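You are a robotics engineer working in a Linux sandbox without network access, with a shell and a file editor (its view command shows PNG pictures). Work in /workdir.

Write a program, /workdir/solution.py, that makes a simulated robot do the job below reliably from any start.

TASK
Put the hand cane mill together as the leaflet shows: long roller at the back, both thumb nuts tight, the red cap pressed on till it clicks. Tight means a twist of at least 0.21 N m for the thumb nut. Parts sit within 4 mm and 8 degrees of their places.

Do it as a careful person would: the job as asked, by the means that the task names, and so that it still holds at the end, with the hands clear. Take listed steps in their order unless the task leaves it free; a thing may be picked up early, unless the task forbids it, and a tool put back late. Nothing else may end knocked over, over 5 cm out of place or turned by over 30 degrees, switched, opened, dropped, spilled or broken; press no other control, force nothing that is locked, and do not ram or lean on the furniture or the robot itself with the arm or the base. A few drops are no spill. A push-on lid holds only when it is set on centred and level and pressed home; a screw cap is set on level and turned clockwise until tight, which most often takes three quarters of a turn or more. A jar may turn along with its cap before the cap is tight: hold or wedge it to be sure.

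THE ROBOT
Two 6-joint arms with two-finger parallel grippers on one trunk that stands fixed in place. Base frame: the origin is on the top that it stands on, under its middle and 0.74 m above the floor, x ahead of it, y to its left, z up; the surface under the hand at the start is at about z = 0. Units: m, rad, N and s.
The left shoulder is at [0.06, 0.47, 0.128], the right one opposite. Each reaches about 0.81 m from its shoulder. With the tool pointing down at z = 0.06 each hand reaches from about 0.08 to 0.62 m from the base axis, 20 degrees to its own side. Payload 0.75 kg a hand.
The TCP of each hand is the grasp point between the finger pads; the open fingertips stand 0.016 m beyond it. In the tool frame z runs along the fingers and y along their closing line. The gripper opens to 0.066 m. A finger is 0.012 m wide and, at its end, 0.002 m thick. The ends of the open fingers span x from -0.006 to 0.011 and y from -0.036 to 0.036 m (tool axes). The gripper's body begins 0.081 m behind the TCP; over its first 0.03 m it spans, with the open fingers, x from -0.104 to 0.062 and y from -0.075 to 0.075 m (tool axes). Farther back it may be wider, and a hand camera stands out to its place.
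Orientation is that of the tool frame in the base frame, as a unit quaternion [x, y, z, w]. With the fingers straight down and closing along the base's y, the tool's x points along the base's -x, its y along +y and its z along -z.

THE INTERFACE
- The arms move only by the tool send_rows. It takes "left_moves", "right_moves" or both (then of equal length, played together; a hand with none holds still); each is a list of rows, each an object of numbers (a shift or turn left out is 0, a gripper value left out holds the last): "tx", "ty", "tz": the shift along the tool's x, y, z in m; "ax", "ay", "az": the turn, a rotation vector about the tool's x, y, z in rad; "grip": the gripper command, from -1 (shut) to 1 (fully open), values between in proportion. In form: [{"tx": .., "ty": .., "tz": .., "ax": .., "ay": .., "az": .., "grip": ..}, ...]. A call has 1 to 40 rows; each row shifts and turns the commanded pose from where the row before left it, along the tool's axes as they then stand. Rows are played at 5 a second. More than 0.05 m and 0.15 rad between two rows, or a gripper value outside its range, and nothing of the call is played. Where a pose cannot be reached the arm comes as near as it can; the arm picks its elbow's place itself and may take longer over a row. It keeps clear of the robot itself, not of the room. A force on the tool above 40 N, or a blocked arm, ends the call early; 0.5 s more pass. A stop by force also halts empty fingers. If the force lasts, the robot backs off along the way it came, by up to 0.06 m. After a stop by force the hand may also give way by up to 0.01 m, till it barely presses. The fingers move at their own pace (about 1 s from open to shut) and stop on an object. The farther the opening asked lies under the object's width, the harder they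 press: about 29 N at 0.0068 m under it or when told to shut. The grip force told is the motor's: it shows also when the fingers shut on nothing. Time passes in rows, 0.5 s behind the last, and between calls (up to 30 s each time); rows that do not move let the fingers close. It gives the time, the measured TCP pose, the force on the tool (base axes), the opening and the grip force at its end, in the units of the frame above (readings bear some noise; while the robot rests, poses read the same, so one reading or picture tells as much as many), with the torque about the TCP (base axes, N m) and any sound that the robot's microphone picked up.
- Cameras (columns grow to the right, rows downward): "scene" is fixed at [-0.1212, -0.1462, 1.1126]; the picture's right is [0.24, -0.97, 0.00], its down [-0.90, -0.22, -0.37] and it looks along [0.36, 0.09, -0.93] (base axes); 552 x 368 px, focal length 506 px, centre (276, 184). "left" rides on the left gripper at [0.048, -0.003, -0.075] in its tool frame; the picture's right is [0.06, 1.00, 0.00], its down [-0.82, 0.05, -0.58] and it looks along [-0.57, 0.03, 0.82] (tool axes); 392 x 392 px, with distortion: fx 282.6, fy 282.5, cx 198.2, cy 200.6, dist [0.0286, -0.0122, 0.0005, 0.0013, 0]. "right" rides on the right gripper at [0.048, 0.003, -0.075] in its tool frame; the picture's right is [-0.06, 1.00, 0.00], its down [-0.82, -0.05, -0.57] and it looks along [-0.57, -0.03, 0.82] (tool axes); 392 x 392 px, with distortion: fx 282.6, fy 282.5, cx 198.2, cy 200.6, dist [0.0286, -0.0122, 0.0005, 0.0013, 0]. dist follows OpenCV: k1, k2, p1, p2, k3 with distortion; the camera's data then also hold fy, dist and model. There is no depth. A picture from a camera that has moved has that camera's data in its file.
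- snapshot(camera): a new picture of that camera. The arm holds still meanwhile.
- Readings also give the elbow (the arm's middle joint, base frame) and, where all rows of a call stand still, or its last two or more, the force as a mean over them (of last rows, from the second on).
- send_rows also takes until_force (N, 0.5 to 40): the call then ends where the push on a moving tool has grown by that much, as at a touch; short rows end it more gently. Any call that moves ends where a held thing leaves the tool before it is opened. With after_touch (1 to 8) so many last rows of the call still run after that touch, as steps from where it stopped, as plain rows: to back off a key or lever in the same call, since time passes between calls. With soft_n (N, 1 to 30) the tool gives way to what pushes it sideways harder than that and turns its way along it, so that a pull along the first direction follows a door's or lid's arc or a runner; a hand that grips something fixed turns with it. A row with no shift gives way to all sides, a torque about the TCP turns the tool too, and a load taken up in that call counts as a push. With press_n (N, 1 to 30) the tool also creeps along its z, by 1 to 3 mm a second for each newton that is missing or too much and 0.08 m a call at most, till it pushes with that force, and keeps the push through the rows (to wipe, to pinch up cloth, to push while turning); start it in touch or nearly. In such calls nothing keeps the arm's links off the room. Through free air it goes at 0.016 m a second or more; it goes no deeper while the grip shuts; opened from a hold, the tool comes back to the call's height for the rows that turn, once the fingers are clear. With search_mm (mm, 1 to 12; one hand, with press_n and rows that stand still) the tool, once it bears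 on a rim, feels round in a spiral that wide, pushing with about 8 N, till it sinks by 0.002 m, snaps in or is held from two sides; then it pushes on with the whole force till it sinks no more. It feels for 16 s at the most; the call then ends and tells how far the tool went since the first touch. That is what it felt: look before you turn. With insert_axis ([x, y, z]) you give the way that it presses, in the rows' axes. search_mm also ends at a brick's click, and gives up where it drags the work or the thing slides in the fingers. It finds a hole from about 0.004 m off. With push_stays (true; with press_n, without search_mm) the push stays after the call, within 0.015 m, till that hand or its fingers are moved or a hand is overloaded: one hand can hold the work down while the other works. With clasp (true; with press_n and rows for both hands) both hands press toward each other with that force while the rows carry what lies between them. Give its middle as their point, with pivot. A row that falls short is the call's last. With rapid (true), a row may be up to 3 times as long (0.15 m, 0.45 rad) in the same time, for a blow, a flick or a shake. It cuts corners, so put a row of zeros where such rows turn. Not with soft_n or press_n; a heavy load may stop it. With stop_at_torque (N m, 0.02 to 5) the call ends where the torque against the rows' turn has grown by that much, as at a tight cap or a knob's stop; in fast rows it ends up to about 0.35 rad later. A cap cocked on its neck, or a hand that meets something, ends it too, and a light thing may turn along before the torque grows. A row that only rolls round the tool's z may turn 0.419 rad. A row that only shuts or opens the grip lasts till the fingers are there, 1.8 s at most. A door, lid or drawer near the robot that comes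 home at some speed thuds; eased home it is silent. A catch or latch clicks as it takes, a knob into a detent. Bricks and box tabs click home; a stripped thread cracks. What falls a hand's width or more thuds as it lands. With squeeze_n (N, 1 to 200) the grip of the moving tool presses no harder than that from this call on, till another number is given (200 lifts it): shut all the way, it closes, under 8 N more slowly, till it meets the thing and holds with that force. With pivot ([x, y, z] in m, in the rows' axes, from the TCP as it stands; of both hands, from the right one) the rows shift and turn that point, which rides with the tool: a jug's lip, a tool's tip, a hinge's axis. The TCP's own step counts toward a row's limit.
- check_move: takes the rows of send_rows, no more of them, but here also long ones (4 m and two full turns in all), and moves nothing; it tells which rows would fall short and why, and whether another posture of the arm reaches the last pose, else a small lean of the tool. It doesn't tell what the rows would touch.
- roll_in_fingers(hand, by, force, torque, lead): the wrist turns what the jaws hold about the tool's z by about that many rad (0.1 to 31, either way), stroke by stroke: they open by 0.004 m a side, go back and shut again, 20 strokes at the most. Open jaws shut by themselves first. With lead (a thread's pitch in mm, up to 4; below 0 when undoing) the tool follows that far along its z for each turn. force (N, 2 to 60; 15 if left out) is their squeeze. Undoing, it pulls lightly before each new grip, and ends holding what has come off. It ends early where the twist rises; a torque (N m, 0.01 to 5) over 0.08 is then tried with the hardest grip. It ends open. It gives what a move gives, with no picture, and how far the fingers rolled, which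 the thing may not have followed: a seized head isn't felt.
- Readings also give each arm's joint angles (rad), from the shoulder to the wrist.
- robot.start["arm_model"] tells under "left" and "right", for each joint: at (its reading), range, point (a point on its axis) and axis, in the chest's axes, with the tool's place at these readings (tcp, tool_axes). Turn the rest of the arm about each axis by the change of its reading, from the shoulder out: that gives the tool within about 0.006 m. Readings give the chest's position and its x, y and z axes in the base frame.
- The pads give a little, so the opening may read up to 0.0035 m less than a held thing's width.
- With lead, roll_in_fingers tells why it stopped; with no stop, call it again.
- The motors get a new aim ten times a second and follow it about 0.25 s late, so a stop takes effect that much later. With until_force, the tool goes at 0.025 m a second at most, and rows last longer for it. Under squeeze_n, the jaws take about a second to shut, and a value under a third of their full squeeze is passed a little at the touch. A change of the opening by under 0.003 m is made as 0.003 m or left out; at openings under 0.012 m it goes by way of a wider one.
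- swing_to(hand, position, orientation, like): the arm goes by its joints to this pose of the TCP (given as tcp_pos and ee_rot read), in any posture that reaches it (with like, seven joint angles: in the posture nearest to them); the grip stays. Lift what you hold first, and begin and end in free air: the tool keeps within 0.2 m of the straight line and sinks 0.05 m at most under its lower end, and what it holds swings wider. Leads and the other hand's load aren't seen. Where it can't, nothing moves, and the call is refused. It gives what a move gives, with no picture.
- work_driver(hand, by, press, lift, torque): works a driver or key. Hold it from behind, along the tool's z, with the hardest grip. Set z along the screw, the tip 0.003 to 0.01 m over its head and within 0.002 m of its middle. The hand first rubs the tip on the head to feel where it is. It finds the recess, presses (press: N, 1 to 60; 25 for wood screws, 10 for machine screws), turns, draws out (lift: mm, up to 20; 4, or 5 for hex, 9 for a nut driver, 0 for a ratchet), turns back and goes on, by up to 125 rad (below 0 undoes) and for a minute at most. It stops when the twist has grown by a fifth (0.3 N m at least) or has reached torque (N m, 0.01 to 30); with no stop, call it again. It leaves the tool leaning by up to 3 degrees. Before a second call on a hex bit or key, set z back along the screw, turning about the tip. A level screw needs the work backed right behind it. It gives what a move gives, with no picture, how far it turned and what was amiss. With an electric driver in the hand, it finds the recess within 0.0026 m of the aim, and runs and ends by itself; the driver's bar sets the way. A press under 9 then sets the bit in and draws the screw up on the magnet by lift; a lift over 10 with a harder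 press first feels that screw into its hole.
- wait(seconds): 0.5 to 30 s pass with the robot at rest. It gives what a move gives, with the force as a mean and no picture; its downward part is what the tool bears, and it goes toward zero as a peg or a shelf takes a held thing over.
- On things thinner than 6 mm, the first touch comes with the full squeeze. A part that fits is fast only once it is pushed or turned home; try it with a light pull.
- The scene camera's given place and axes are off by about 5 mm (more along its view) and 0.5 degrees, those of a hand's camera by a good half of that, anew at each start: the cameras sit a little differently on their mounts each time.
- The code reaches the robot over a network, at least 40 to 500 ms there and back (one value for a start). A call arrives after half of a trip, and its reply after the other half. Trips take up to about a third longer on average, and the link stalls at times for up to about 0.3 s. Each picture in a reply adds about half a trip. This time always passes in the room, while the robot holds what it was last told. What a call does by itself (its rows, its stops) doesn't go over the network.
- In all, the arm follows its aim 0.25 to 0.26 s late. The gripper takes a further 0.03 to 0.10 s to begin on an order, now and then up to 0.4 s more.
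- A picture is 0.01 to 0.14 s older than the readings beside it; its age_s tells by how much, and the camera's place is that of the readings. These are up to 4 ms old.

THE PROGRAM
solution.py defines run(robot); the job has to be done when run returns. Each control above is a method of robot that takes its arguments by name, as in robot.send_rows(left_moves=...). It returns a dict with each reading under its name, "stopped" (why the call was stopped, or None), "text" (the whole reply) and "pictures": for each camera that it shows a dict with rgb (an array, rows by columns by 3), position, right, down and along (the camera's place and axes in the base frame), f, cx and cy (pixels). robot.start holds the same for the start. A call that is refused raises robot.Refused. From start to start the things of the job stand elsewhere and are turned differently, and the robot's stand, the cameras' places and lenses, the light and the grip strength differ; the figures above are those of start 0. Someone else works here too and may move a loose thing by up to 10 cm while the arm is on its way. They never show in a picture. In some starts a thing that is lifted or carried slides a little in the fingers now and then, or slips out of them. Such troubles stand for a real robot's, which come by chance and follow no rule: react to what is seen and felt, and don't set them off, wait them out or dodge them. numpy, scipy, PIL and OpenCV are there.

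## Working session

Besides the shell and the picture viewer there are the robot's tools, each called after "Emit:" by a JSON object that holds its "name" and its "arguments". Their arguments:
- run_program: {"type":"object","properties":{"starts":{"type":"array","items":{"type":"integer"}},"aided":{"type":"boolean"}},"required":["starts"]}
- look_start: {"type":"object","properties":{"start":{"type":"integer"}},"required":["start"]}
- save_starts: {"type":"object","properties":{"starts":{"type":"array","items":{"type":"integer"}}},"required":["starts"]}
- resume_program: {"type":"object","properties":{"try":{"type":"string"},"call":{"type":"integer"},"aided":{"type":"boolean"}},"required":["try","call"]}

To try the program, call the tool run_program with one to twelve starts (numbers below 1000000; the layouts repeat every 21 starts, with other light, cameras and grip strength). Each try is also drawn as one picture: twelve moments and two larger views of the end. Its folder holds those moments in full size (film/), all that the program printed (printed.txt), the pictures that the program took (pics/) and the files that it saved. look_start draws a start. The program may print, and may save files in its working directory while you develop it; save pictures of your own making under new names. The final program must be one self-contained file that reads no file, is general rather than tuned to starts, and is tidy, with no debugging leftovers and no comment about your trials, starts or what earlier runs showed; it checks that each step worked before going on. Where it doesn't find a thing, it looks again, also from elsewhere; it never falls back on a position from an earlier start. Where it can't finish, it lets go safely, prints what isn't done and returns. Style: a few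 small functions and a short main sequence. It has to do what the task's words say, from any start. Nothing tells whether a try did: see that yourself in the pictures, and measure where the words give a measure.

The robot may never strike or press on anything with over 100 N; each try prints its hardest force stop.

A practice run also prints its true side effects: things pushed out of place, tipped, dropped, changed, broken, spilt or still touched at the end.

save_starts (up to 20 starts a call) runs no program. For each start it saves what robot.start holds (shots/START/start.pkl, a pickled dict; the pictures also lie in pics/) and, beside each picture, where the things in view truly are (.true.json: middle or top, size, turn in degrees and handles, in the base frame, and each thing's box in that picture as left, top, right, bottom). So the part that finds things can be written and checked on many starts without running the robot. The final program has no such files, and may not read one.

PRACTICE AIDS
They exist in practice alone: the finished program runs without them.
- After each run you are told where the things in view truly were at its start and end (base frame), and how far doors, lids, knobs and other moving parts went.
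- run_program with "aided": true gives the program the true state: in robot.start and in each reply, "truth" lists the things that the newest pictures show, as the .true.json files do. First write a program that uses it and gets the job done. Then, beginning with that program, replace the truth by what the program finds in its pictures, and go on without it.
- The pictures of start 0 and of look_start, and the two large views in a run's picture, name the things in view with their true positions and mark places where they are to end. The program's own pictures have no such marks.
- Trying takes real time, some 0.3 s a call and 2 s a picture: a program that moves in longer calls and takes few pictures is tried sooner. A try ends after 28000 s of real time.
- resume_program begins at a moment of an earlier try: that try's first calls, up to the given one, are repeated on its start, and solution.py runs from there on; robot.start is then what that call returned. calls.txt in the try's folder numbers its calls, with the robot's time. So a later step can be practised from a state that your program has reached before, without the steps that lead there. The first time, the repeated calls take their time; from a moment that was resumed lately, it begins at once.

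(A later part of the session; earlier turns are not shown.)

```bash
cd /workdir; cat src/e_arm.py src/f_bench.py
```

```text
# ---------------------------------------------------------------- arms

LINKS = np.array([[0, 0, 0], [60, 0, 300], [0, 0, 300], [0, 0, 0], [0, 0, 0], [0, 0, 200]])
AXES = np.eye(3)[[2, 1, 1, 2, 1, 2]]
LOWEST = np.array([-2.9, -1.7, 0.42, -2.9, 0.3, -2.9])
HIGHEST = np.array([2.9, 1.15, 2.95, 2.9, 2.14, 2.9])
WRIST = np.array([0, 0, 0, 1, 1, 1])
OPEN = 66
PAD = np.array([3, 0, 13])


def swivel(turn):
    """A turn about the tool's x and y that leaves the fingertips where they are."""
    return frame(PAD, (*turn, 0)) @ frame(-PAD)


class Arm:
    """One arm. Its poses are true ones; the offsets of its joint readings and their friction are allowed for."""

    def __init__(self, robot, side):
        self.robot, self.side = robot, side
        self.shoulder = np.array([60, 470 if side == 'left' else -470, 128])
        self.zero, self.shift, self.way, self.clicks = np.zeros(6), np.zeros(3), np.ones(6), 0
        self.read(robot.start)
        self.aim, self.drift = self.pose, np.zeros(6)
        self.mount = inv(self.pose) @ camera_pose(robot.start['pictures'][side])
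        self.held = self.grasp = self.first_grasp = self.bumped = None
        self.mishaps = []

    def chain(self, angles):
        """The frames of the six joints, and of the tool."""
        poses = [frame(self.shoulder)]
        for angle, axis, link in zip(angles, AXES, LINKS):
            poses.append(poses[-1] @ frame(turn=axis * angle))
            poses[-1][:3, 3] += poses[-1][:3, :3] @ link
        return poses

    def forward(self, angles):
        return self.chain(angles)[-1]

    def solve(self, pose):
        """Joint angles for a tool pose, elbow up; None beyond the arm's length."""
        wrist = pose[:3, 3] - LINKS[5, 2] * pose[:3, 2] - self.shoulder
        upper, fore, kink = norm(LINKS[1]), LINKS[2, 2], np.arctan2(LINKS[1, 0], LINKS[1, 2])
        cosine = (wrist @ wrist - upper ** 2 - fore ** 2) / (2 * upper * fore)
        if abs(cosine) > 1:
            return None
        bend, waist = np.arccos(cosine), np.arctan2(wrist[1], wrist[0])
        lift = np.arctan2(norm(wrist[:2]), wrist[2]) - np.arctan2(fore * np.sin(bend), upper + fore * cosine) - kink
        rest = inv(spin(waist) @ frame(turn=(0, lift + bend + kink, 0))) @ pose
        return np.array([waist, lift, bend + kink, np.arctan2(rest[1, 2], rest[0, 2]), tilt_of(rest),
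                         np.arctan2(rest[2, 1], -rest[2, 0])])

    def base_room(self, angles):
        """How far the hand is from the zone round the arm's own base that the robot keeps it out of."""
        points = apply(self.forward(angles - self.zero), [(0, 39, -94), (0, -39, -94), (0, 31, -33), (0, -31, -33)])
        return (norm(np.maximum(points - [*self.shoulder[:2], 52], [-np.inf, -np.inf, 0]), axis=1) - [157, 157, 147, 147]).min()

    def reaches(self, pose, margin=0):
        angles = self.solve(pose)
        return (angles is not None and np.minimum(angles - self.zero - LOWEST, HIGHEST - angles + self.zero).min() > margin
                and self.base_room(angles) > 0)

    @property
    def joints(self):
        return self.angles + self.zero

    @property
    def pose(self):
        return self.forward(self.joints)

    @property
    def load(self):
        """The pose of the thing in the fingers."""
        return self.pose @ self.grasp

    @property
    def holding(self):
        return self.held is not None and self.width > self.held.hold.width - 6

    @property
    def lowest(self):
        return min(apply(pose, shape.points)[:, 2].min() for shape, pose in self.bodies(self.joints))

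    def camera(self, angles, errors):
        """Where the camera is at the given readings if joints, shoulder and camera are off by further errors."""
        return frame(errors[6:9]) @ self.forward(angles + self.zero + errors[:6]) @ swivel(errors[9:]) @ self.mount

    def correct(self, errors):
        self.zero, self.mount = self.zero + errors[:6], swivel(errors[9:]) @ self.mount
        self.shift, self.shoulder, self.aim = self.shift + errors[6:9], self.shoulder + errors[6:9], frame(errors[6:9]) @ self.aim

    def read(self, reply):
        pose = frame(np.array(reply[self.side + '_tcp_pos']) * 1000 + self.shift,
                     Rotation.from_quat(reply[self.side + '_ee_rot']).as_rotvec())
        self.angles = self.solve(pose)
        self.width = reply[self.side + '_grip_width'] * 1000
        self.force, self.twist = np.array(reply[self.side + '_contact_force']), reply[self.side + '_torque'][2]
        self.clicks += any(sound in str(reply.get('heard')) for sound in ('click', 'snap'))
        self.reply = reply

    def lag(self, angles, way):
        """How far each joint's aim must lead the joint to move it the given way, against weight and friction."""
        poses = self.chain(angles)
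        elbow, wrist, tool = (apply(inv(poses[1]), poses[k][:3, 3])[0] / 1000 for k in (2, 3, 6))
        load = 0.9 * elbow + wrist + 0.5 * tool
        sag = np.array([0, -23 * load, -16 * (wrist + 0.5 * tool - 1.5 * elbow), 0, -20 * (tool - wrist), 0])
        friction = np.array([2.3, 4 + 12 * abs(load), 7.3, 2.3, 3.8, 2])
        return (sag + way * friction) / 1000 + self.drift

    def send(self, aims, **options):
        """Plays rows through the given aims of the tool. False if the robot stopped short."""
        first = gap(self.aim, aims[0])
        count = int(max(norm(first[:3]) / 40, norm(first[3:5]) / 0.1)) + 1
        aims = [self.aim @ nudge(first * k / count) for k in range(1, count)] + aims
        for batch in (aims[k:k + 40] for k in range(0, len(aims), 40)):
            steps = np.round([gap(a, b) * [.001, .001, .001, 1, 1, 1] for a, b in zip([self.aim, *batch], batch)], 8)
            rows = [dict(zip(('tx', 'ty', 'tz', 'ax', 'ay', 'az'), step)) for step in steps.tolist()]
            self.read(self.robot.send_rows(**{self.side + '_moves': rows}, **options))
            self.aim = batch[-1]
            if self.reply['stopped'] or 'out of reach' in self.reply['text']:
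                self.rezero()
                return False
        return True

    def rezero(self):
        """Gives the robot a known aim that leaves the arm where it is."""
        self.aim, self.drift = self.forward(self.angles + self.lag(self.angles, 0) - self.drift), np.zeros(6)
        with suppress(self.robot.Refused):
            self.read(self.robot.swing_to(hand=self.side, position=((self.aim[:3, 3] - self.shift) / 1000).tolist(),
                                          orientation=Rotation.from_matrix(self.aim[:3, :3]).as_quat().tolist(),
                                          like=self.reply[self.side + '_joint angles']))

    def follow(self, path, pace=30, free=True):
        """Moves through joint angles at about pace mm a row. In free air it learns from where it ends."""
        here, lead, aims = self.joints, self.solve(self.aim) - self.angles, []
        moved = np.zeros(6, bool)
        for there in path:
            change = there - here
            rows = int(max(norm(gap(self.forward(here), self.forward(there))[:3]) / pace,
                           abs(change).sum() / (0.004 * pace))) + 1
            turning = (change * self.way > 4e-4) | (abs(change) > 15e-4)
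            moved |= turning
            self.way = np.where(turning, np.sign(change), self.way)
            for k in range(1, rows + 1):
                angles = np.where(moved, here + change * k / rows - self.zero, self.angles)
                aims.append(self.forward(angles + np.where(moved, self.lag(angles, self.way), lead)))
            here = there
        self.play(aims)
        log('FAR', free, (self.pose - self.forward(here))[:3, 3]) if norm((self.pose - self.forward(here))[:3, 3]) > 7 else 0
        if free and norm((self.pose - self.forward(here))[:3, 3]) > 11:
            self.rezero()
        elif free:
            self.drift += 0.4 * moved * (self.solve(self.aim) - self.angles - self.lag(self.angles, self.way))

    def creep(self, poses, pace):
        """Shifts the aim by as much as some near poses are from the tool, so that a push that it has is kept."""
        here, aim, aims = self.joints, self.solve(self.aim), []
        for pose in poses:
            there, rows = self.line(pose, pose)[0], int(norm((pose - self.forward(here))[:3, 3]) / pace) + 1
            way = np.where(abs(there - here) * WRIST > 3e-4, np.sign(there - here), self.way)
            aim = aim + 0.6 * (self.lag(here, way) - self.lag(here, self.way))
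            aims += [self.forward(aim + (there - here) * k / rows) for k in range(1, rows + 1)]
            aim, here, self.way = aim + there - here, there, way
        self.play(aims)

    def play(self, aims):
        if not self.send(aims + 2 * aims[-1:]):
            raise Trouble('the %s arm stopped short' % self.side)

    def line(self, goal, start=None):
        """Joint angles along the straight way to a pose."""
        start = self.pose if start is None else start
        step = gap(start, goal)
        count = int(max(norm(step[:3]) / 15, norm(step[3:]) / 0.1)) + 1
        path = [self.solve(start @ nudge(step * k / count)) for k in range(1, count + 1)]
        if any(angles is None for angles in path):
            raise Trouble('a pose is out of reach')
        return path

    def move(self, goal, pace=8, free=True):
        self.follow(self.line(goal), pace, free)

    def roll(self, by, step, **options):
        """Turns the wrist alone, clockwise as seen from behind it. False if the robot stopped short."""
        count = int(abs(by) / step) + 1
        return self.send([self.aim @ spin(by * k / count) for k in range(1, count + 1)], **options)

    def press(self, newtons):
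        """Pushes straight down for some seconds, and eases off."""
        self.read(self.robot.send_rows(**{self.side + '_moves': [{}] * 20}, press_n=newtons,
                                       insert_axis=(-self.pose[2, :3]).tolist()))
        log('  PRESS', newtons, self.force, self.pose[:3, 3])
        self.rezero()

    def grip(self, width, newtons=200):
        row = {'grip': float(np.clip(2 * width / OPEN - 1, -1, 1))}
        for _ in range(2):
            self.read(self.robot.send_rows(**{self.side + '_moves': [row]}, squeeze_n=newtons))
            if not self.reply['stopped']:
                return
            self.rezero()

    def bodies(self, angles, width=None):
        """The arm's links and its load as (shape, pose)."""
        poses = self.chain(angles)
        parts = [(hand(round(width or self.width)), poses[6]), (UPPER_ARM, poses[2] @ frame(-LINKS[1])),
                 (FOREARM, poses[3] @ frame(-LINKS[2]))]
        return parts + [(self.held.shape, poses[6] @ self.grasp)] if self.held else parts

    def view(self, picture, pose):
        return View(picture, pose @ self.mount, [(Shape(*fingers(self.width)), pose)])

    def look(self):
        view = self.view(self.robot.snapshot(camera=self.side)['pictures'][self.side], self.pose)
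        view.arm, view.angles = self, self.angles
        return view


# ---------------------------------------------------------------- the bench: what stands where, and moving over it

FIXTURES = [(Shape(rod((60, 0), (60, 75)), rod((35, 75), (35, 600))), frame()),
            *[(Shape(rod((105, 0), (105, 12)), rod((70, 12), (70, 150))), frame((60, y, 0))) for y in (-470, 470)]]


class Thing:
    def __init__(self, name, pose, lost=False):
        self.name, self.pose, self.lost = name, pose, lost
        self.known = self.fitted = False

    @property
    def shape(self):
        return SHAPES[self.name]

    @property
    def middle(self):
        return apply(self.pose, self.shape.core)

    @property
    def top(self):
        return apply(self.pose, self.shape.points)[:, 2].max()

    @property
    def bottom(self):
        return apply(self.pose, self.shape.points)[:, 2].min()

    @property
    def lying(self):
        return 1 < tilt_of(self.pose) < 2.3

    @property
    def swings(self):
        """Whether the thing is heavy enough to swing upright when it is lifted by its top end."""
        return self.lying and self.name in ROLLERS

    @property
    def upturned(self):
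        return tilt_of(self.pose) >= 2.3 and self.name in UPTURNED_HOLDS

    @property
    def hold(self):
        return (UPTURNED_HOLDS if self.upturned else HOLDS)[self.name]

    def give_up(self):
        """Notes that the thing must be looked for again, and ends what is being done."""
        self.lost = True
        raise Trouble('the %s is not where it should be' % self.name)


class Bench:
    def __init__(self, robot):
        self.robot = robot
        self.arms = [Arm(robot, 'left'), Arm(robot, 'right')]
        self.things = []

    @property
    def foot(self):
        for thing in self.things:
            if thing.name == 'foot':
                return thing
        raise Trouble('the foot does not show')

    def other(self, arm):
        return self.arms[arm is self.arms[0]]

    def nearest(self, point):
        return min(self.arms, key=lambda arm: norm(arm.shoulder - point))

    def loose(self, name=None):
        """The parts, or those of one name, that are not yet on the mill."""
        return [thing for thing in self.things if thing.name in HOLDS and not thing.fitted and name in (None, thing.name)]

    def missing(self, name):
        return KINDS[name].count - sum(thing.name == name for thing in self.things)

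    def standing(self, *omit):
        """All things that no hand holds, as (shape, pose)."""
        omit += tuple(arm.held for arm in self.arms)
        return [(thing.shape, thing.pose) for thing in self.things if thing not in omit]

    def obstacles(self, arm, *omit):
        other = self.other(arm)
        return self.standing(*omit) + FIXTURES + other.bodies(other.joints)

    def room(self, arm, path, obstacles):
        """The least clearance on the way from where the arm is through a list of joint angles."""
        least = 30
        for a, b in zip([arm.joints, *path], path):
            for angles in np.linspace(a, b, int(abs(b - a) @ [30, 30, 20, 10, 10, 5]) + 2)[1:]:
                least = min(least, clearance(arm.bodies(angles), obstacles), arm.base_room(angles) + 22)
        return least

    def routes(self, arm, goal):
        """Ways to a pose: straight there, over the tallest of the loose things, or in a bow round the robot's trunk."""
        start, end, lowest = arm.pose, arm.solve(goal), 0
        if norm((goal - start)[:2, 3]) < 100:
            yield [end]
        else:
            lowest = start[2, 3] - arm.lowest + 15 + max((thing.top for thing in self.loose() if thing is not arm.held), default=0)
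        heights, ahead = sorted({max(z, lowest) for z in (130, 190, 250, 320, 400)}), frame((130, 0, 0))
        for tucked, z in itertools.product((None, 300), heights):
            yield [raised(arm, start, z), raised(arm, start, z, tucked), raised(arm, goal, z, tucked), raised(arm, goal, z), end]
        for z, low in itertools.product(heights, (190, 130, 0)):
            yield [raised(arm, start, low), raised(arm, ahead @ start, z), raised(arm, ahead @ goal, z), raised(arm, goal, low), end]

    def travel(self, arm, goal):
        """Takes the tool to a pose in free air, over whatever is in the way."""
        if not arm.reaches(goal):
            raise Trouble('a pose is out of reach')
        obstacles = self.obstacles(arm)
        needed = min(20, *(clearance(arm.bodies(angles), obstacles) - 2 for angles in (arm.joints, arm.solve(goal))))
        for route in self.routes(arm, goal):
            if self.room(arm, route, obstacles) >= needed:
                return arm.follow(route, 25 if arm.held else 35)
        raise Trouble('no free way for the %s arm' % arm.side)

    def lift(self, arm, z):
        """Raises a hand till it and its load are above a height."""
        if arm.lowest < z - 5:
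            arm.follow([raised(arm, arm.pose, arm.pose[2, 3] + rise) for rise in np.linspace(0, z - arm.lowest, 6)[1:]], 15, False)

    def park(self, arm):
        side = np.sign(arm.shoulder[1])
        rest = frame((270, 540 * side, 310)) @ tool_axes(0.3 * side, 0)
        if norm(gap(arm.pose, rest)[:3]) > 30:
            self.travel(arm, rest)

    def mill(self, *omit):
        """The foot and what has been put on it, as one shape."""
        return merged([(thing.shape, inv(self.foot.pose) @ thing.pose) for thing in self.things
                       if (thing.fitted or thing is self.foot) and thing not in omit])

    def move_mill(self, pose):
        shift = pose @ inv(self.foot.pose)
        for thing in self.things:
            if thing.fitted or thing is self.foot:
                thing.pose = shift @ thing.pose


def raised(arm, pose, z, radius=None):
    """Joint angles that hold the tool at height z or more over a pose, drawn in to a radius or as its reach asks."""
    pose, outward = above(pose, max(0, z - pose[2, 3])), (pose[:3, 3] - arm.shoulder) * [1, 1, 0]
    for pull in np.arange(max(0, norm(outward) - (radius or np.inf)), 400, 15):
        if arm.reaches(frame(-pull * unit(outward)) @ pose):
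            return arm.solve(frame(-pull * unit(outward)) @ pose)
    return arm.solve(frame(arm.shoulder + [0, 0, z - 128] + 300 * unit(outward)) @ tool_axes(bearing(arm, pose[:3, 3]), 0.3))


def bearing(arm, point):
    return np.arctan2(point[1] - arm.shoulder[1], point[0] - arm.shoulder[0])


def viewpoint(arm, target, distance, heading, slant):
    """The tool pose from which the hand's camera sees the target in the middle, looking slant off the vertical."""
    pose = tool_axes(heading, slant - 35 * DEG)
    camera = pose @ arm.mount
    return frame(target - distance * camera[:3, 2] - camera[:3, 3]) @ pose


def viewpoints(bench, arm, target, distances):
    """Free poses for looking at a point, the handiest first."""
    for aside, distance, slant in itertools.product((0, -.6, .6, -1.3, 1.3), distances, (.45, .2, .75, .95)):
        goal = viewpoint(arm, np.array(target), distance, bearing(arm, target) + aside, slant)
        if arm.reaches(goal, 0.03) and clearance(arm.bodies(arm.solve(goal)), bench.obstacles(arm)) > 25:
            yield goal


def varied(arm, goals, count):
    """Those of the goals whose joint angles are as unlike each other as can be."""
    goals = list(goals)
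    angles, chosen = np.reshape([arm.solve(goal) for goal in goals], (-1, 6)) * [2, 1, 1, 1, 1, .3], [0][:len(goals)]
    while len(chosen) < min(count, len(goals)):
        chosen.append(norm(angles[:, None] - angles[chosen], axis=2).min(1).argmax())
    return [goals[i] for i in sorted(chosen, key=lambda i: angles[i, 5])]


def tour(bench, arm, goals):
    """Pictures from those of the poses that the arm can get to."""
    bench.park(bench.other(arm))
    views = []
    for goal in goals:
        with suppress(Trouble):
            bench.travel(arm, goal)
            views.append(arm.look())
    return views
```

```bash
cd /workdir; cat src/g_finding.py src/h_explore.py
```

```text
# ---------------------------------------------------------------- finding things in pictures

TABLE = (-40, -740), (700, 740)
FAR_SIDE = (520, -400), (690, 400)
Candidate = namedtuple('Candidate', 'score thing')


def resting_poses(name, tilt, floor):
    """The ways in which a thing may rest on a floor, tilted by so many degrees, with its core over the origin."""
    angles = range(0, 180 if name == 'spacer' else 360, 15) if tilt % 180 else KINDS[name].turns
    return [resting(SHAPES[name], spin(angle * DEG) @ frame(turn=(0, tilt * DEG, 0)), (0, 0, floor)) for angle in angles]


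def levelled(shape, pose, rest):
    """A pose with the place and the turn of the first one, and the height and the lean of the second."""
    was, now = apply(rest, shape.core), apply(pose, shape.core)
    return spin(yaw_of(pose @ inv(rest)), (*now[:2], was[2])) @ frame(-was) @ rest


def racked(pose, screens):
    """The pose, raised to the floor of the rack's holes if it stands in the rack."""
    inside = any(shape is SHAPES['rack'] and shape.distance((inv(place) @ pose)[None, :3, 3])[0] < 1 for shape, place in screens)
    return above(pose, RACK_FLOOR * (inside and tilt_of(pose) < 1))


def distances(screens, points, limit):
    """How far each point is from the nearest of the screens, up to a limit."""
    least = np.full(len(points), float(limit))
    for shape, pose in screens:
        local = apply(inv(pose), points)
        near = length(local - shape.middle) < shape.radius + limit
        least[near] = np.minimum(least[near], shape.distance(local[near]))
    return least


def likely_spots(views, tint, floor, height, spacing, screens, area):
    """Places on a floor that known things don't take up and that show the given tint, if there is one, at a height."""
    spots = np.mgrid[area[0][0]:area[1][0]:spacing, area[0][1]:area[1][1]:spacing, height:height + 1].reshape(3, -1).T
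    if floor in DECKS:
        spots = spots[distances(screens, spots - [0, 0, height - floor], 3) < 3]
    if tint != ANY:
        votes = np.zeros(len(spots))
        for view in views:
            seen = view.frames(spots)
            x, y = view.pixels(spots[seen]).round().astype(int).T
            votes[seen] += np.where(view.tints[tint][y, x], 1, -0.5 * view.free[y, x])
        spots = spots[votes > 0]
    margin = 3 if floor in DECKS else 12
    return spots[distances(screens, spots, margin) >= margin] * [1, 1, 0]


def best_views(views, points, screens):
    """Those views that show most of the points from near by."""
    merits = [view.sees(points, screens).mean() / norm(view.camera[:3, 3] - points[0]) for view in views]
    return [views[i] for i in np.argsort(merits)[::-1][:5] if merits[i] > 0.4 * max(merits)]


def best_spot(views, shape, rest, spots, blur):
    """The score and the pose of the spot at which a shape that rests in a given way meets the most edges."""
    middle, scores, count = spots.mean(0), np.zeros(len(spots)), 10
    for view in views:
        points, _, normals, cues = view.outline(shape, frame(middle) @ rest, 5 * blur)
        scores += view.support(view.pixels(points + (spots - middle)[:, None]), normals, cues, blur).sum(1)
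        count += len(points)
    return scores.max() / np.sqrt(count), frame(spots[scores.argmax()]) @ rest


def rough_poses(views, name, tilt, floor, spacing, screens, area):
    """The most promising poses of a thing in an area, three at one place at the most."""
    shape, rests, scored, kept = SHAPES[name], resting_poses(name, tilt, floor), [], []
    core = apply(rests[0], shape.core)
    spots = likely_spots(views, KINDS[name].tint, floor, core[2], spacing, screens, area)
    patches = np.unique(spots // (22 * spacing), axis=0, return_inverse=True)[1].ravel()
    for here in (spots[patches == patch] for patch in set(patches)):
        near = best_views(views, here[::len(here) // 8 + 1] + core, ())
        scored += [best_spot(near, LOOKS[name], rest, here, min(2.8, 0.4 * spacing)) for rest in rests if near]
    for _, pose in sorted(scored, key=lambda entry: -entry[0]):
        rivals = [other for other in kept if norm(apply(other, shape.core) - apply(pose, shape.core)) < 25]
        if len(kept) < 16 and len(rivals) < 3 and all(abs(gap(pose, other)) @ [1, 1, 1, 20, 20, 20] > 9 for other in rivals):
            kept.append(pose)
    return kept


def evidence(views, shape, pose, screens):
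    """How far beyond chance the shape's outline meets edges in the views."""
    support = [view.support(*view.edges(shape, pose, screens, 6)[2:], 1.2) for view in views]
    return sum(map(np.sum, support)) / np.sqrt(10 + sum(map(len, support)))


def candidates(views, name, tilt, floor, screens, area=TABLE):
    """The places at which a thing that rests on a floor at a given tilt fits the views best."""
    shape, lying = SHAPES[name], tilt % 180
    spacing = max(5 if lying else 3, round(shape.radius / 21))
    for rest in rough_poses(views, name, tilt, floor, spacing, screens, area):
        rest, spot = racked(rest, screens), apply(rest, shape.core) * [1, 1, 0]
        near = best_views(views, apply(rest, shape.core) + circle(20, 0, sides=6), screens)
        if lying:
            spots = spot + np.mgrid[-8:9:2, -8:9:2, :1].reshape(3, -1).T
            rest = max((best_spot(near, shape, spin((end + turn) * DEG) @ frame(-spot) @ rest, spots, 1.2)
                        for end in (0, 180) for turn in (-8, -4, 0, 4, 8)), key=lambda entry: entry[0])[1]
        pose = fit(near, shape, rest, (2 * spacing, 2 * spacing, spacing / 3, .008, .008, .15), frame(apply(rest, shape.core)),
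                   spans=(3, 2) if lying else (min(8, spacing + 2), 4, 3, 2), screens=screens).pose
        yield Candidate(evidence(near, shape, pose, screens), Thing(name, levelled(shape, pose, rest)))


def assign(wanted, found):
    """The best candidate for each of the wanted names, no two at one place."""
    places = [[] for _ in wanted]
    for candidate in sorted(found, key=lambda candidate: -candidate.score):
        place = next((place for place in places if place and norm((place[0].thing.middle - candidate.thing.middle)[:2]) < 30), None)
        places.append([candidate]) if place is None else place.append(candidate)
    table = [[next((candidate for candidate in place if candidate.thing.name == name), Candidate(0, None)) for place in places]
             for name in wanted]
    scores = np.array([[candidate.score for candidate in row] for row in table])
    log('FOUND', *[(wanted[r], round(float(scores[r, c]), 1)) for r, c in zip(*linear_sum_assignment(scores, maximize=True))])
    return [table[row][column] for row, column in zip(*linear_sum_assignment(scores, maximize=True))]


def locate(bench, views, names, area=TABLE):
    """Adds the missing things of the given names to the bench, where they explain the views best."""
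    wanted = [name for name in names for _ in range(bench.missing(name))]
    if not wanted:
        return
    screens = [(thing.shape, thing.pose) for thing in bench.things if thing.name in KINDS] + FIXTURES
    found = [candidate for name in set(wanted) for candidate in candidates(views, name, 0, KINDS[name].height, screens, area)]
    weak = {name for name, candidate in zip(wanted, assign(wanted, found)) if candidate.score < 4.7}
    for family in MAY_LIE:
        for name in family & set(wanted) if family & weak else ():
            found += candidates([view.without(screens) for view in views], name, 90, 0, screens)
    bench.things += [candidate.thing for candidate in assign(wanted, found) if candidate.score > 2.7]


# ---------------------------------------------------------------- calibration

FOOT_POINTS = np.array([(x, y, FLOOR) for x in (-130, 0, 130) for y in (-58, 58)] + [(*stud, 120) for stud in STUDS])
READING_ERRORS = np.array([.04] * 6 + [2] * 3 + [.004] * 2)


def calibrate_camera(arm):
    """Finds where the camera sits on the hand, from the fingertips in its picture."""
    view = arm.look()
    view.screens = []
    tips = Shape(*fingers(arm.width, FINGER[:2]))
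    found = fit([view], tips, arm.pose, [3, 3, 4, .004, .004, .004], view.camera, spans=(30, 15, 6, 3, 2, 2))
    arm.mount = inv(found.pose) @ view.camera


def sightings(bench, views, things, span):
    """Where points of the things show: numbers of view and thing, the point on the thing, and its direction in the view."""
    for (v, view), (t, thing) in itertools.product(enumerate(views), enumerate(things)):
        whole = thing is bench.foot
        points = FOOT_POINTS if whole else thing.shape.core[None]
        points = points[view.frames(apply(thing.pose, points))]
        if len(points):
            screens = [(other.shape, other.pose) for other in things if other is not thing]
            found = fit([view], thing.shape, thing.pose, (15, 15, 15, .05, .05, .08) if whole else (15, 15, .1, .001, .001, .1),
                        start=slide(view, thing.shape, thing.pose, span, screens), screens=screens,
                        spans=(12, 8, 5, 3, 2, 2) if whole else (3, 2, 2))
            if found.quality > 0.5 and found.count > (150 if whole else 20):
                yield from ((v, t, point, unit(apply(inv(view.camera) @ found.pose, point))) for point in points)


def calibrate(bench, views, span):
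    """Corrects both arms' readings and the places of the things so that all views agree."""
    things = [thing for thing in bench.things if thing.name in ('foot', *HOLDS)]
    seen = list(sightings(bench, views, things, span))
    if len(seen) < 12:
        raise Trouble('the foot does not show well enough')
    which_view, which_thing, points, rays = map(np.array, zip(*seen))

    def unpack(values):
        errors = dict(zip(bench.arms, values[:22].reshape(2, -1) * READING_ERRORS))
        poses = [spin(turn / 20, thing.middle + [20 * x, 20 * y, 0]) @ frame(-thing.middle) @ thing.pose
                 for thing, (x, y, turn) in zip(things, values[22:].reshape(-1, 3))]
        return errors, np.array([view.arm.camera(view.angles, errors[view.arm]) for view in views]), np.array(poses)

    def misfit(values):
        _, cameras, poses = unpack(values)
        relative = inv(cameras)[which_view] @ poses[which_thing]
        expected = unit(np.einsum('nij,nj->ni', relative[:, :3, :3], points) + relative[:, :3, 3])
        return np.r_[(expected - rays)[:, :2].ravel() / 0.0015, values]

    errors, cameras, poses = unpack(least_squares(misfit, np.zeros(22 + 3 * len(things)), loss='soft_l1', ftol=1e-3).x)
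    for arm in bench.arms:
        arm.correct(errors[arm])
    for view, camera in zip(views, cameras):
        view.camera = camera
    for thing, pose in zip(things, poses):
        thing.pose = pose
    log('CAL', len(seen), [(arm.zero / DEG, arm.shift) for arm in bench.arms])


# ---------------------------------------------------------------- looking over the table

SURVEY = np.array([(220, 640, 0), (380, 620, 0), (300, 540, 0), (460, 460, 0), (400, 380, 0), (440, 280, 0), (300, 300, 0),
                   (360, 160, 0), (300, 0, 0), (140, 220, 0), (100, 140, 0)])
OFFSETS = (0, 0, 0), (70, 40, 0), (-60, -50, 0)
SQUARE_END = Shape(Solid(np.r_[square(9.9, 93), square(9.9, 104)]))
LONG_END = Shape(Solid(np.r_[square(9.9, 106), square(9.9, 128)]), rod((3.4, 128.5), (3.4, 137.7), (1.8, 140)))


@contextmanager
def keeping_high(bench):
    """Keeps the hands above anything that may stand on the table, and off its back till the leaflet has been found there."""
    for arm in bench.arms:
        bench.lift(arm, 165)
    zones = [Thing('unexplored table', frame())] + [Thing('unexplored back', frame())] * bench.missing('leaflet')
    bench.things += zones
    try:
        yield
    finally:
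        bench.things = [thing for thing in bench.things if thing not in zones]


def overview(bench):
    for arm in bench.arms:
        bench.park(arm)
    picture = bench.robot.snapshot(camera='scene')['pictures']['scene']
    return View(picture, camera_pose(picture), [body for arm in bench.arms for body in arm.bodies(arm.joints)])


def look_at(bench, arm, targets):
    return tour(bench, arm, [goal for target in targets for goal in itertools.islice(viewpoints(bench, arm, target, (330, 380)), 1)])


def survey(bench, arm, offset):
    return look_at(bench, arm, (SURVEY + offset) * [1, np.sign(arm.shoulder[1]), 1])


def look_round(bench, arm, target, distances, count):
    return tour(bench, arm, varied(arm, viewpoints(bench, arm, target, distances), count))


def tell_rollers(bench):
    """Looks closely at the rollers to tell which is the long one, and which way round those that lie are."""
    rollers, lengths = [thing for thing in bench.loose() if thing.name in ROLLERS], []
    for roller in rollers:
        ends = [roller.pose, end_for_end(roller.shape, roller.pose)][:1 + roller.lying]
        screens, scores = bench.standing(roller), np.zeros((len(ends), 2))
        for view in look_round(bench, bench.nearest(roller.middle), roller.middle + 20 * roller.pose[:3, 2], (190, 240, 290), 3):
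            for row, end in zip(scores, ends):
                pose = refit(view, SHAPES['short roller'], end, 8, (3, 3, 1, .01, .01, .03), screens).pose
                row += [max(evidence([view], shape, turned, screens) for turned in turns(pose, 22.5, 90))
                        for shape in (SQUARE_END, LONG_END)]
        best = (scores[:, 0] + scores[:, 1].clip(0)).argmax()
        log('ROLLER', roller.name, roller.middle, scores.ravel())
        roller.pose = ends[best]
        lengths.append(scores[best, 1])
    for k, roller in enumerate(rollers):
        roller.name = ROLLERS[int(k == np.argmax(lengths))]


def find_foot(bench, whole):
    """Finds the foot roughly: in the fixed camera's picture, or else in single pictures of the hands' cameras."""
    locate(bench, [whole], ['foot'])
    for offset in OFFSETS:
        if bench.missing('foot'):
            views = [view for arm in bench.arms for view in survey(bench, arm, offset)]
            found = [candidate for view in views for candidate in candidates([view], 'foot', 0, 0, FIXTURES) if candidate.score > 5]
            if found:
                bench.things.append(max(found, key=lambda candidate: candidate.score).thing)
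                calibrate(bench, views, 55)


def look_ahead(bench, arm):
    """A picture of the table's far side."""
    target = np.r_[np.mean(FAR_SIDE, 0), 110]
    return tour(bench, arm, [viewpoint(arm, target, 490, bearing(arm, target), 1.1)])


def explore(bench):
    """Calibrates the arms and their cameras, and finds everything on the table."""
    for arm in bench.arms:
        calibrate_camera(arm)
        arm.rezero()
    with keeping_high(bench):
        whole = overview(bench)
        find_foot(bench, whole)
        views = [view for arm in bench.arms for view in look_ahead(bench, arm)
                 + look_round(bench, arm, bench.foot.middle, (260, 310, 360, 420), 6) + survey(bench, arm, OFFSETS[0])]
        calibrate(bench, views, 40)
        locate(bench, [whole, *views], ['leaflet'], FAR_SIDE)
        bench.things += [Thing('wall', thing.pose @ frame((225, 0, 0))) for thing in bench.things if thing.name == 'leaflet']
        log('LEAFLET', [(thing.pose[:2, 3], yaw_of(thing.pose) / DEG) for thing in bench.things if thing.name == 'leaflet'])
        locate(bench, views, [name for name, kind in KINDS.items() if kind.tint != ANY])
        calibrate(bench, views, 14)
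        locate(bench, views, KINDS)
        for offset in OFFSETS[1:]:
            if any(map(bench.missing, KINDS)):
                views += [view for arm in bench.arms for view in survey(bench, arm, offset)]
                locate(bench, views, KINDS)
    tell_rollers(bench)
    bench.things += [Thing('plate rest', above(plate.pose, -plate.bottom)) for plate in bench.loose('plate')]
    bench.things += [Thing(name, frame((300, 0, 0)), lost=True) for name in HOLDS for _ in range(bench.missing(name))]


# ---------------------------------------------------------------- finding what has fallen or been moved

def attitudes(shape, pose):
    """Poses round the given one, and round that turned end for end, with the shape's core at the origin."""
    step = min(np.pi / 8, 9 / shape.radius)
    wobbles = [frame(turn=ring * step * np.array([np.cos(way), np.sin(way), 0])) for ring in range(5)
               for way in np.linspace(0, 2 * np.pi, round(2 * np.pi * np.sin(ring * step) / step) or 1, endpoint=False)]
    return [frame(-apply(end, shape.core)) @ end @ frame(shape.core) @ wobble @ frame(-shape.core)
            for end in (pose, end_for_end(shape, pose)) for wobble in wobbles]


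def settle(views, shape, guess, screens):
    """The pose near a guess that fits close views best, however the shape lies."""
    spots, fits = apply(guess, shape.core) + np.mgrid[-12:13:3, -12:13:3, -15:10:4].reshape(3, -1).T, []
    for _, pose in sorted((best_spot(views, shape, attitude, spots, 2.5) for attitude in attitudes(shape, guess)),
                          key=lambda entry: -entry[0])[:14]:
        pose = fit(views, shape, pose, (4, 4, 4, .2, .2, .2), frame(apply(pose, shape.core)), spans=(7, 5, 3, 3, 2), screens=screens).pose
        each = [fit([view], shape, pose, (1, 1, 1, .01, .01, .01), spans=(3, 2), screens=screens) for view in views]
        count = sum(found.count for found in each)
        fits.append(Fit(pose, sum(found.quality * found.count for found in each) / (count + 20), count))
    return max(fits, key=lambda found: found.quality)


def which_way_up(views, name, pose, screens):
    """The pose of a part that rests on one of its ends, turned over if the other face is the one that shows."""
    shape = SHAPES[name]

    def merit(end):
        return sum((view.support(*view.edges(FACES[name], end, screens, 2)[2:], 1) - 0.35).sum() for view in views)

    ends = [max(turns(end, 30, 90), key=merit) for end in (pose, end_for_end(shape, pose))]
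    ends = [fit(views, shape, end, (1.5, 1.5, 1.5, .05, .05, .05), frame(apply(pose, shape.core)), spans=(3, 2, 2), screens=screens).pose
            for end in ends]
    log('FACES', name, [(round(tilt_of(end) / DEG), round(merit(end))) for end in ends])
    return max(ends, key=merit)


def examine(bench, thing, screens):
    """Looks at a thing from close by and from several sides to settle its pose. False if it isn't there."""
    views = look_round(bench, bench.nearest(thing.middle), thing.middle, (190, 240, 290), 4)
    if len(views) < 2:
        return False
    found = settle(views, thing.shape, thing.pose, screens)
    log('EXAMINE', thing.name, thing.middle, round(found.quality, 2), found.count, apply(found.pose, thing.shape.core), round(tilt_of(found.pose) / DEG))
    thing.pose = end_for_end(thing.shape, found.pose) if thing.name in ROLLERS and tilt_of(found.pose) > 2.3 else found.pose
    if thing.name in FACES and not thing.lying:
        thing.pose = which_way_up(views, thing.name, thing.pose, screens)
    if KINDS[thing.name].turns is ROUND:
        thing.pose = thing.pose @ spin(np.arctan2(-thing.pose[2, 1], -thing.pose[2, 0]))
    return found.quality > 0.51


def searches(bench, spot):
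    """More and more pictures, with the area that they cover: first round a spot, then of the whole table."""
    with keeping_high(bench):
        views = look_at(bench, bench.nearest(spot), [spot, *spot + circle(75, 0, sides=4)])
    yield views, (spot - 150, spot + 150)
    for offset in OFFSETS:
        with keeping_high(bench):
            views += [view for arm in bench.arms for view in survey(bench, arm, offset)]
        yield views, TABLE


def likelihood(candidate):
    """A candidate's score; that of a gear on its teeth counts less, as any straight edge looks like one."""
    return candidate.score * (0.4 if candidate.thing.lying and candidate.thing.name.endswith('gear') else 1)


def look_again(bench, thing):
    """Finds a thing that isn't where it was, on the table or on the mill."""
    whole, tried = thing is bench.foot, []
    screens = [(other.shape, other.pose) for other in bench.things
               if other.name in KINDS and not (other.lost or whole and other.fitted)] + FIXTURES
    rests = list(itertools.product(FALLEN.get(thing.name, [0]), {0, KINDS[thing.name].height, *DECKS * (not whole)}))
    for views, area in searches(bench, thing.middle * [1, 1, 0]):
        found = [candidate for rest in rests for candidate in candidates(views, thing.name, *rest, screens, area)]
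        enough = len(tried) + 3
        for score, guess in sorted(found, key=likelihood, reverse=True):
            if score > 2.7 and len(tried) < enough and all(norm(guess.middle - other) > 20 for other in tried):
                log('CANDIDATE', round(score, 1), guess.middle, round(tilt_of(guess.pose) / DEG))
                tried.append(guess.middle)
                if whole:
                    bench.move_mill(guess.pose)
                thing.pose = guess.pose
                if whole or examine(bench, thing, screens):
                    thing.lost = thing.known = False
                    return
    raise Lost('the %s does not show anywhere' % thing.name)
```

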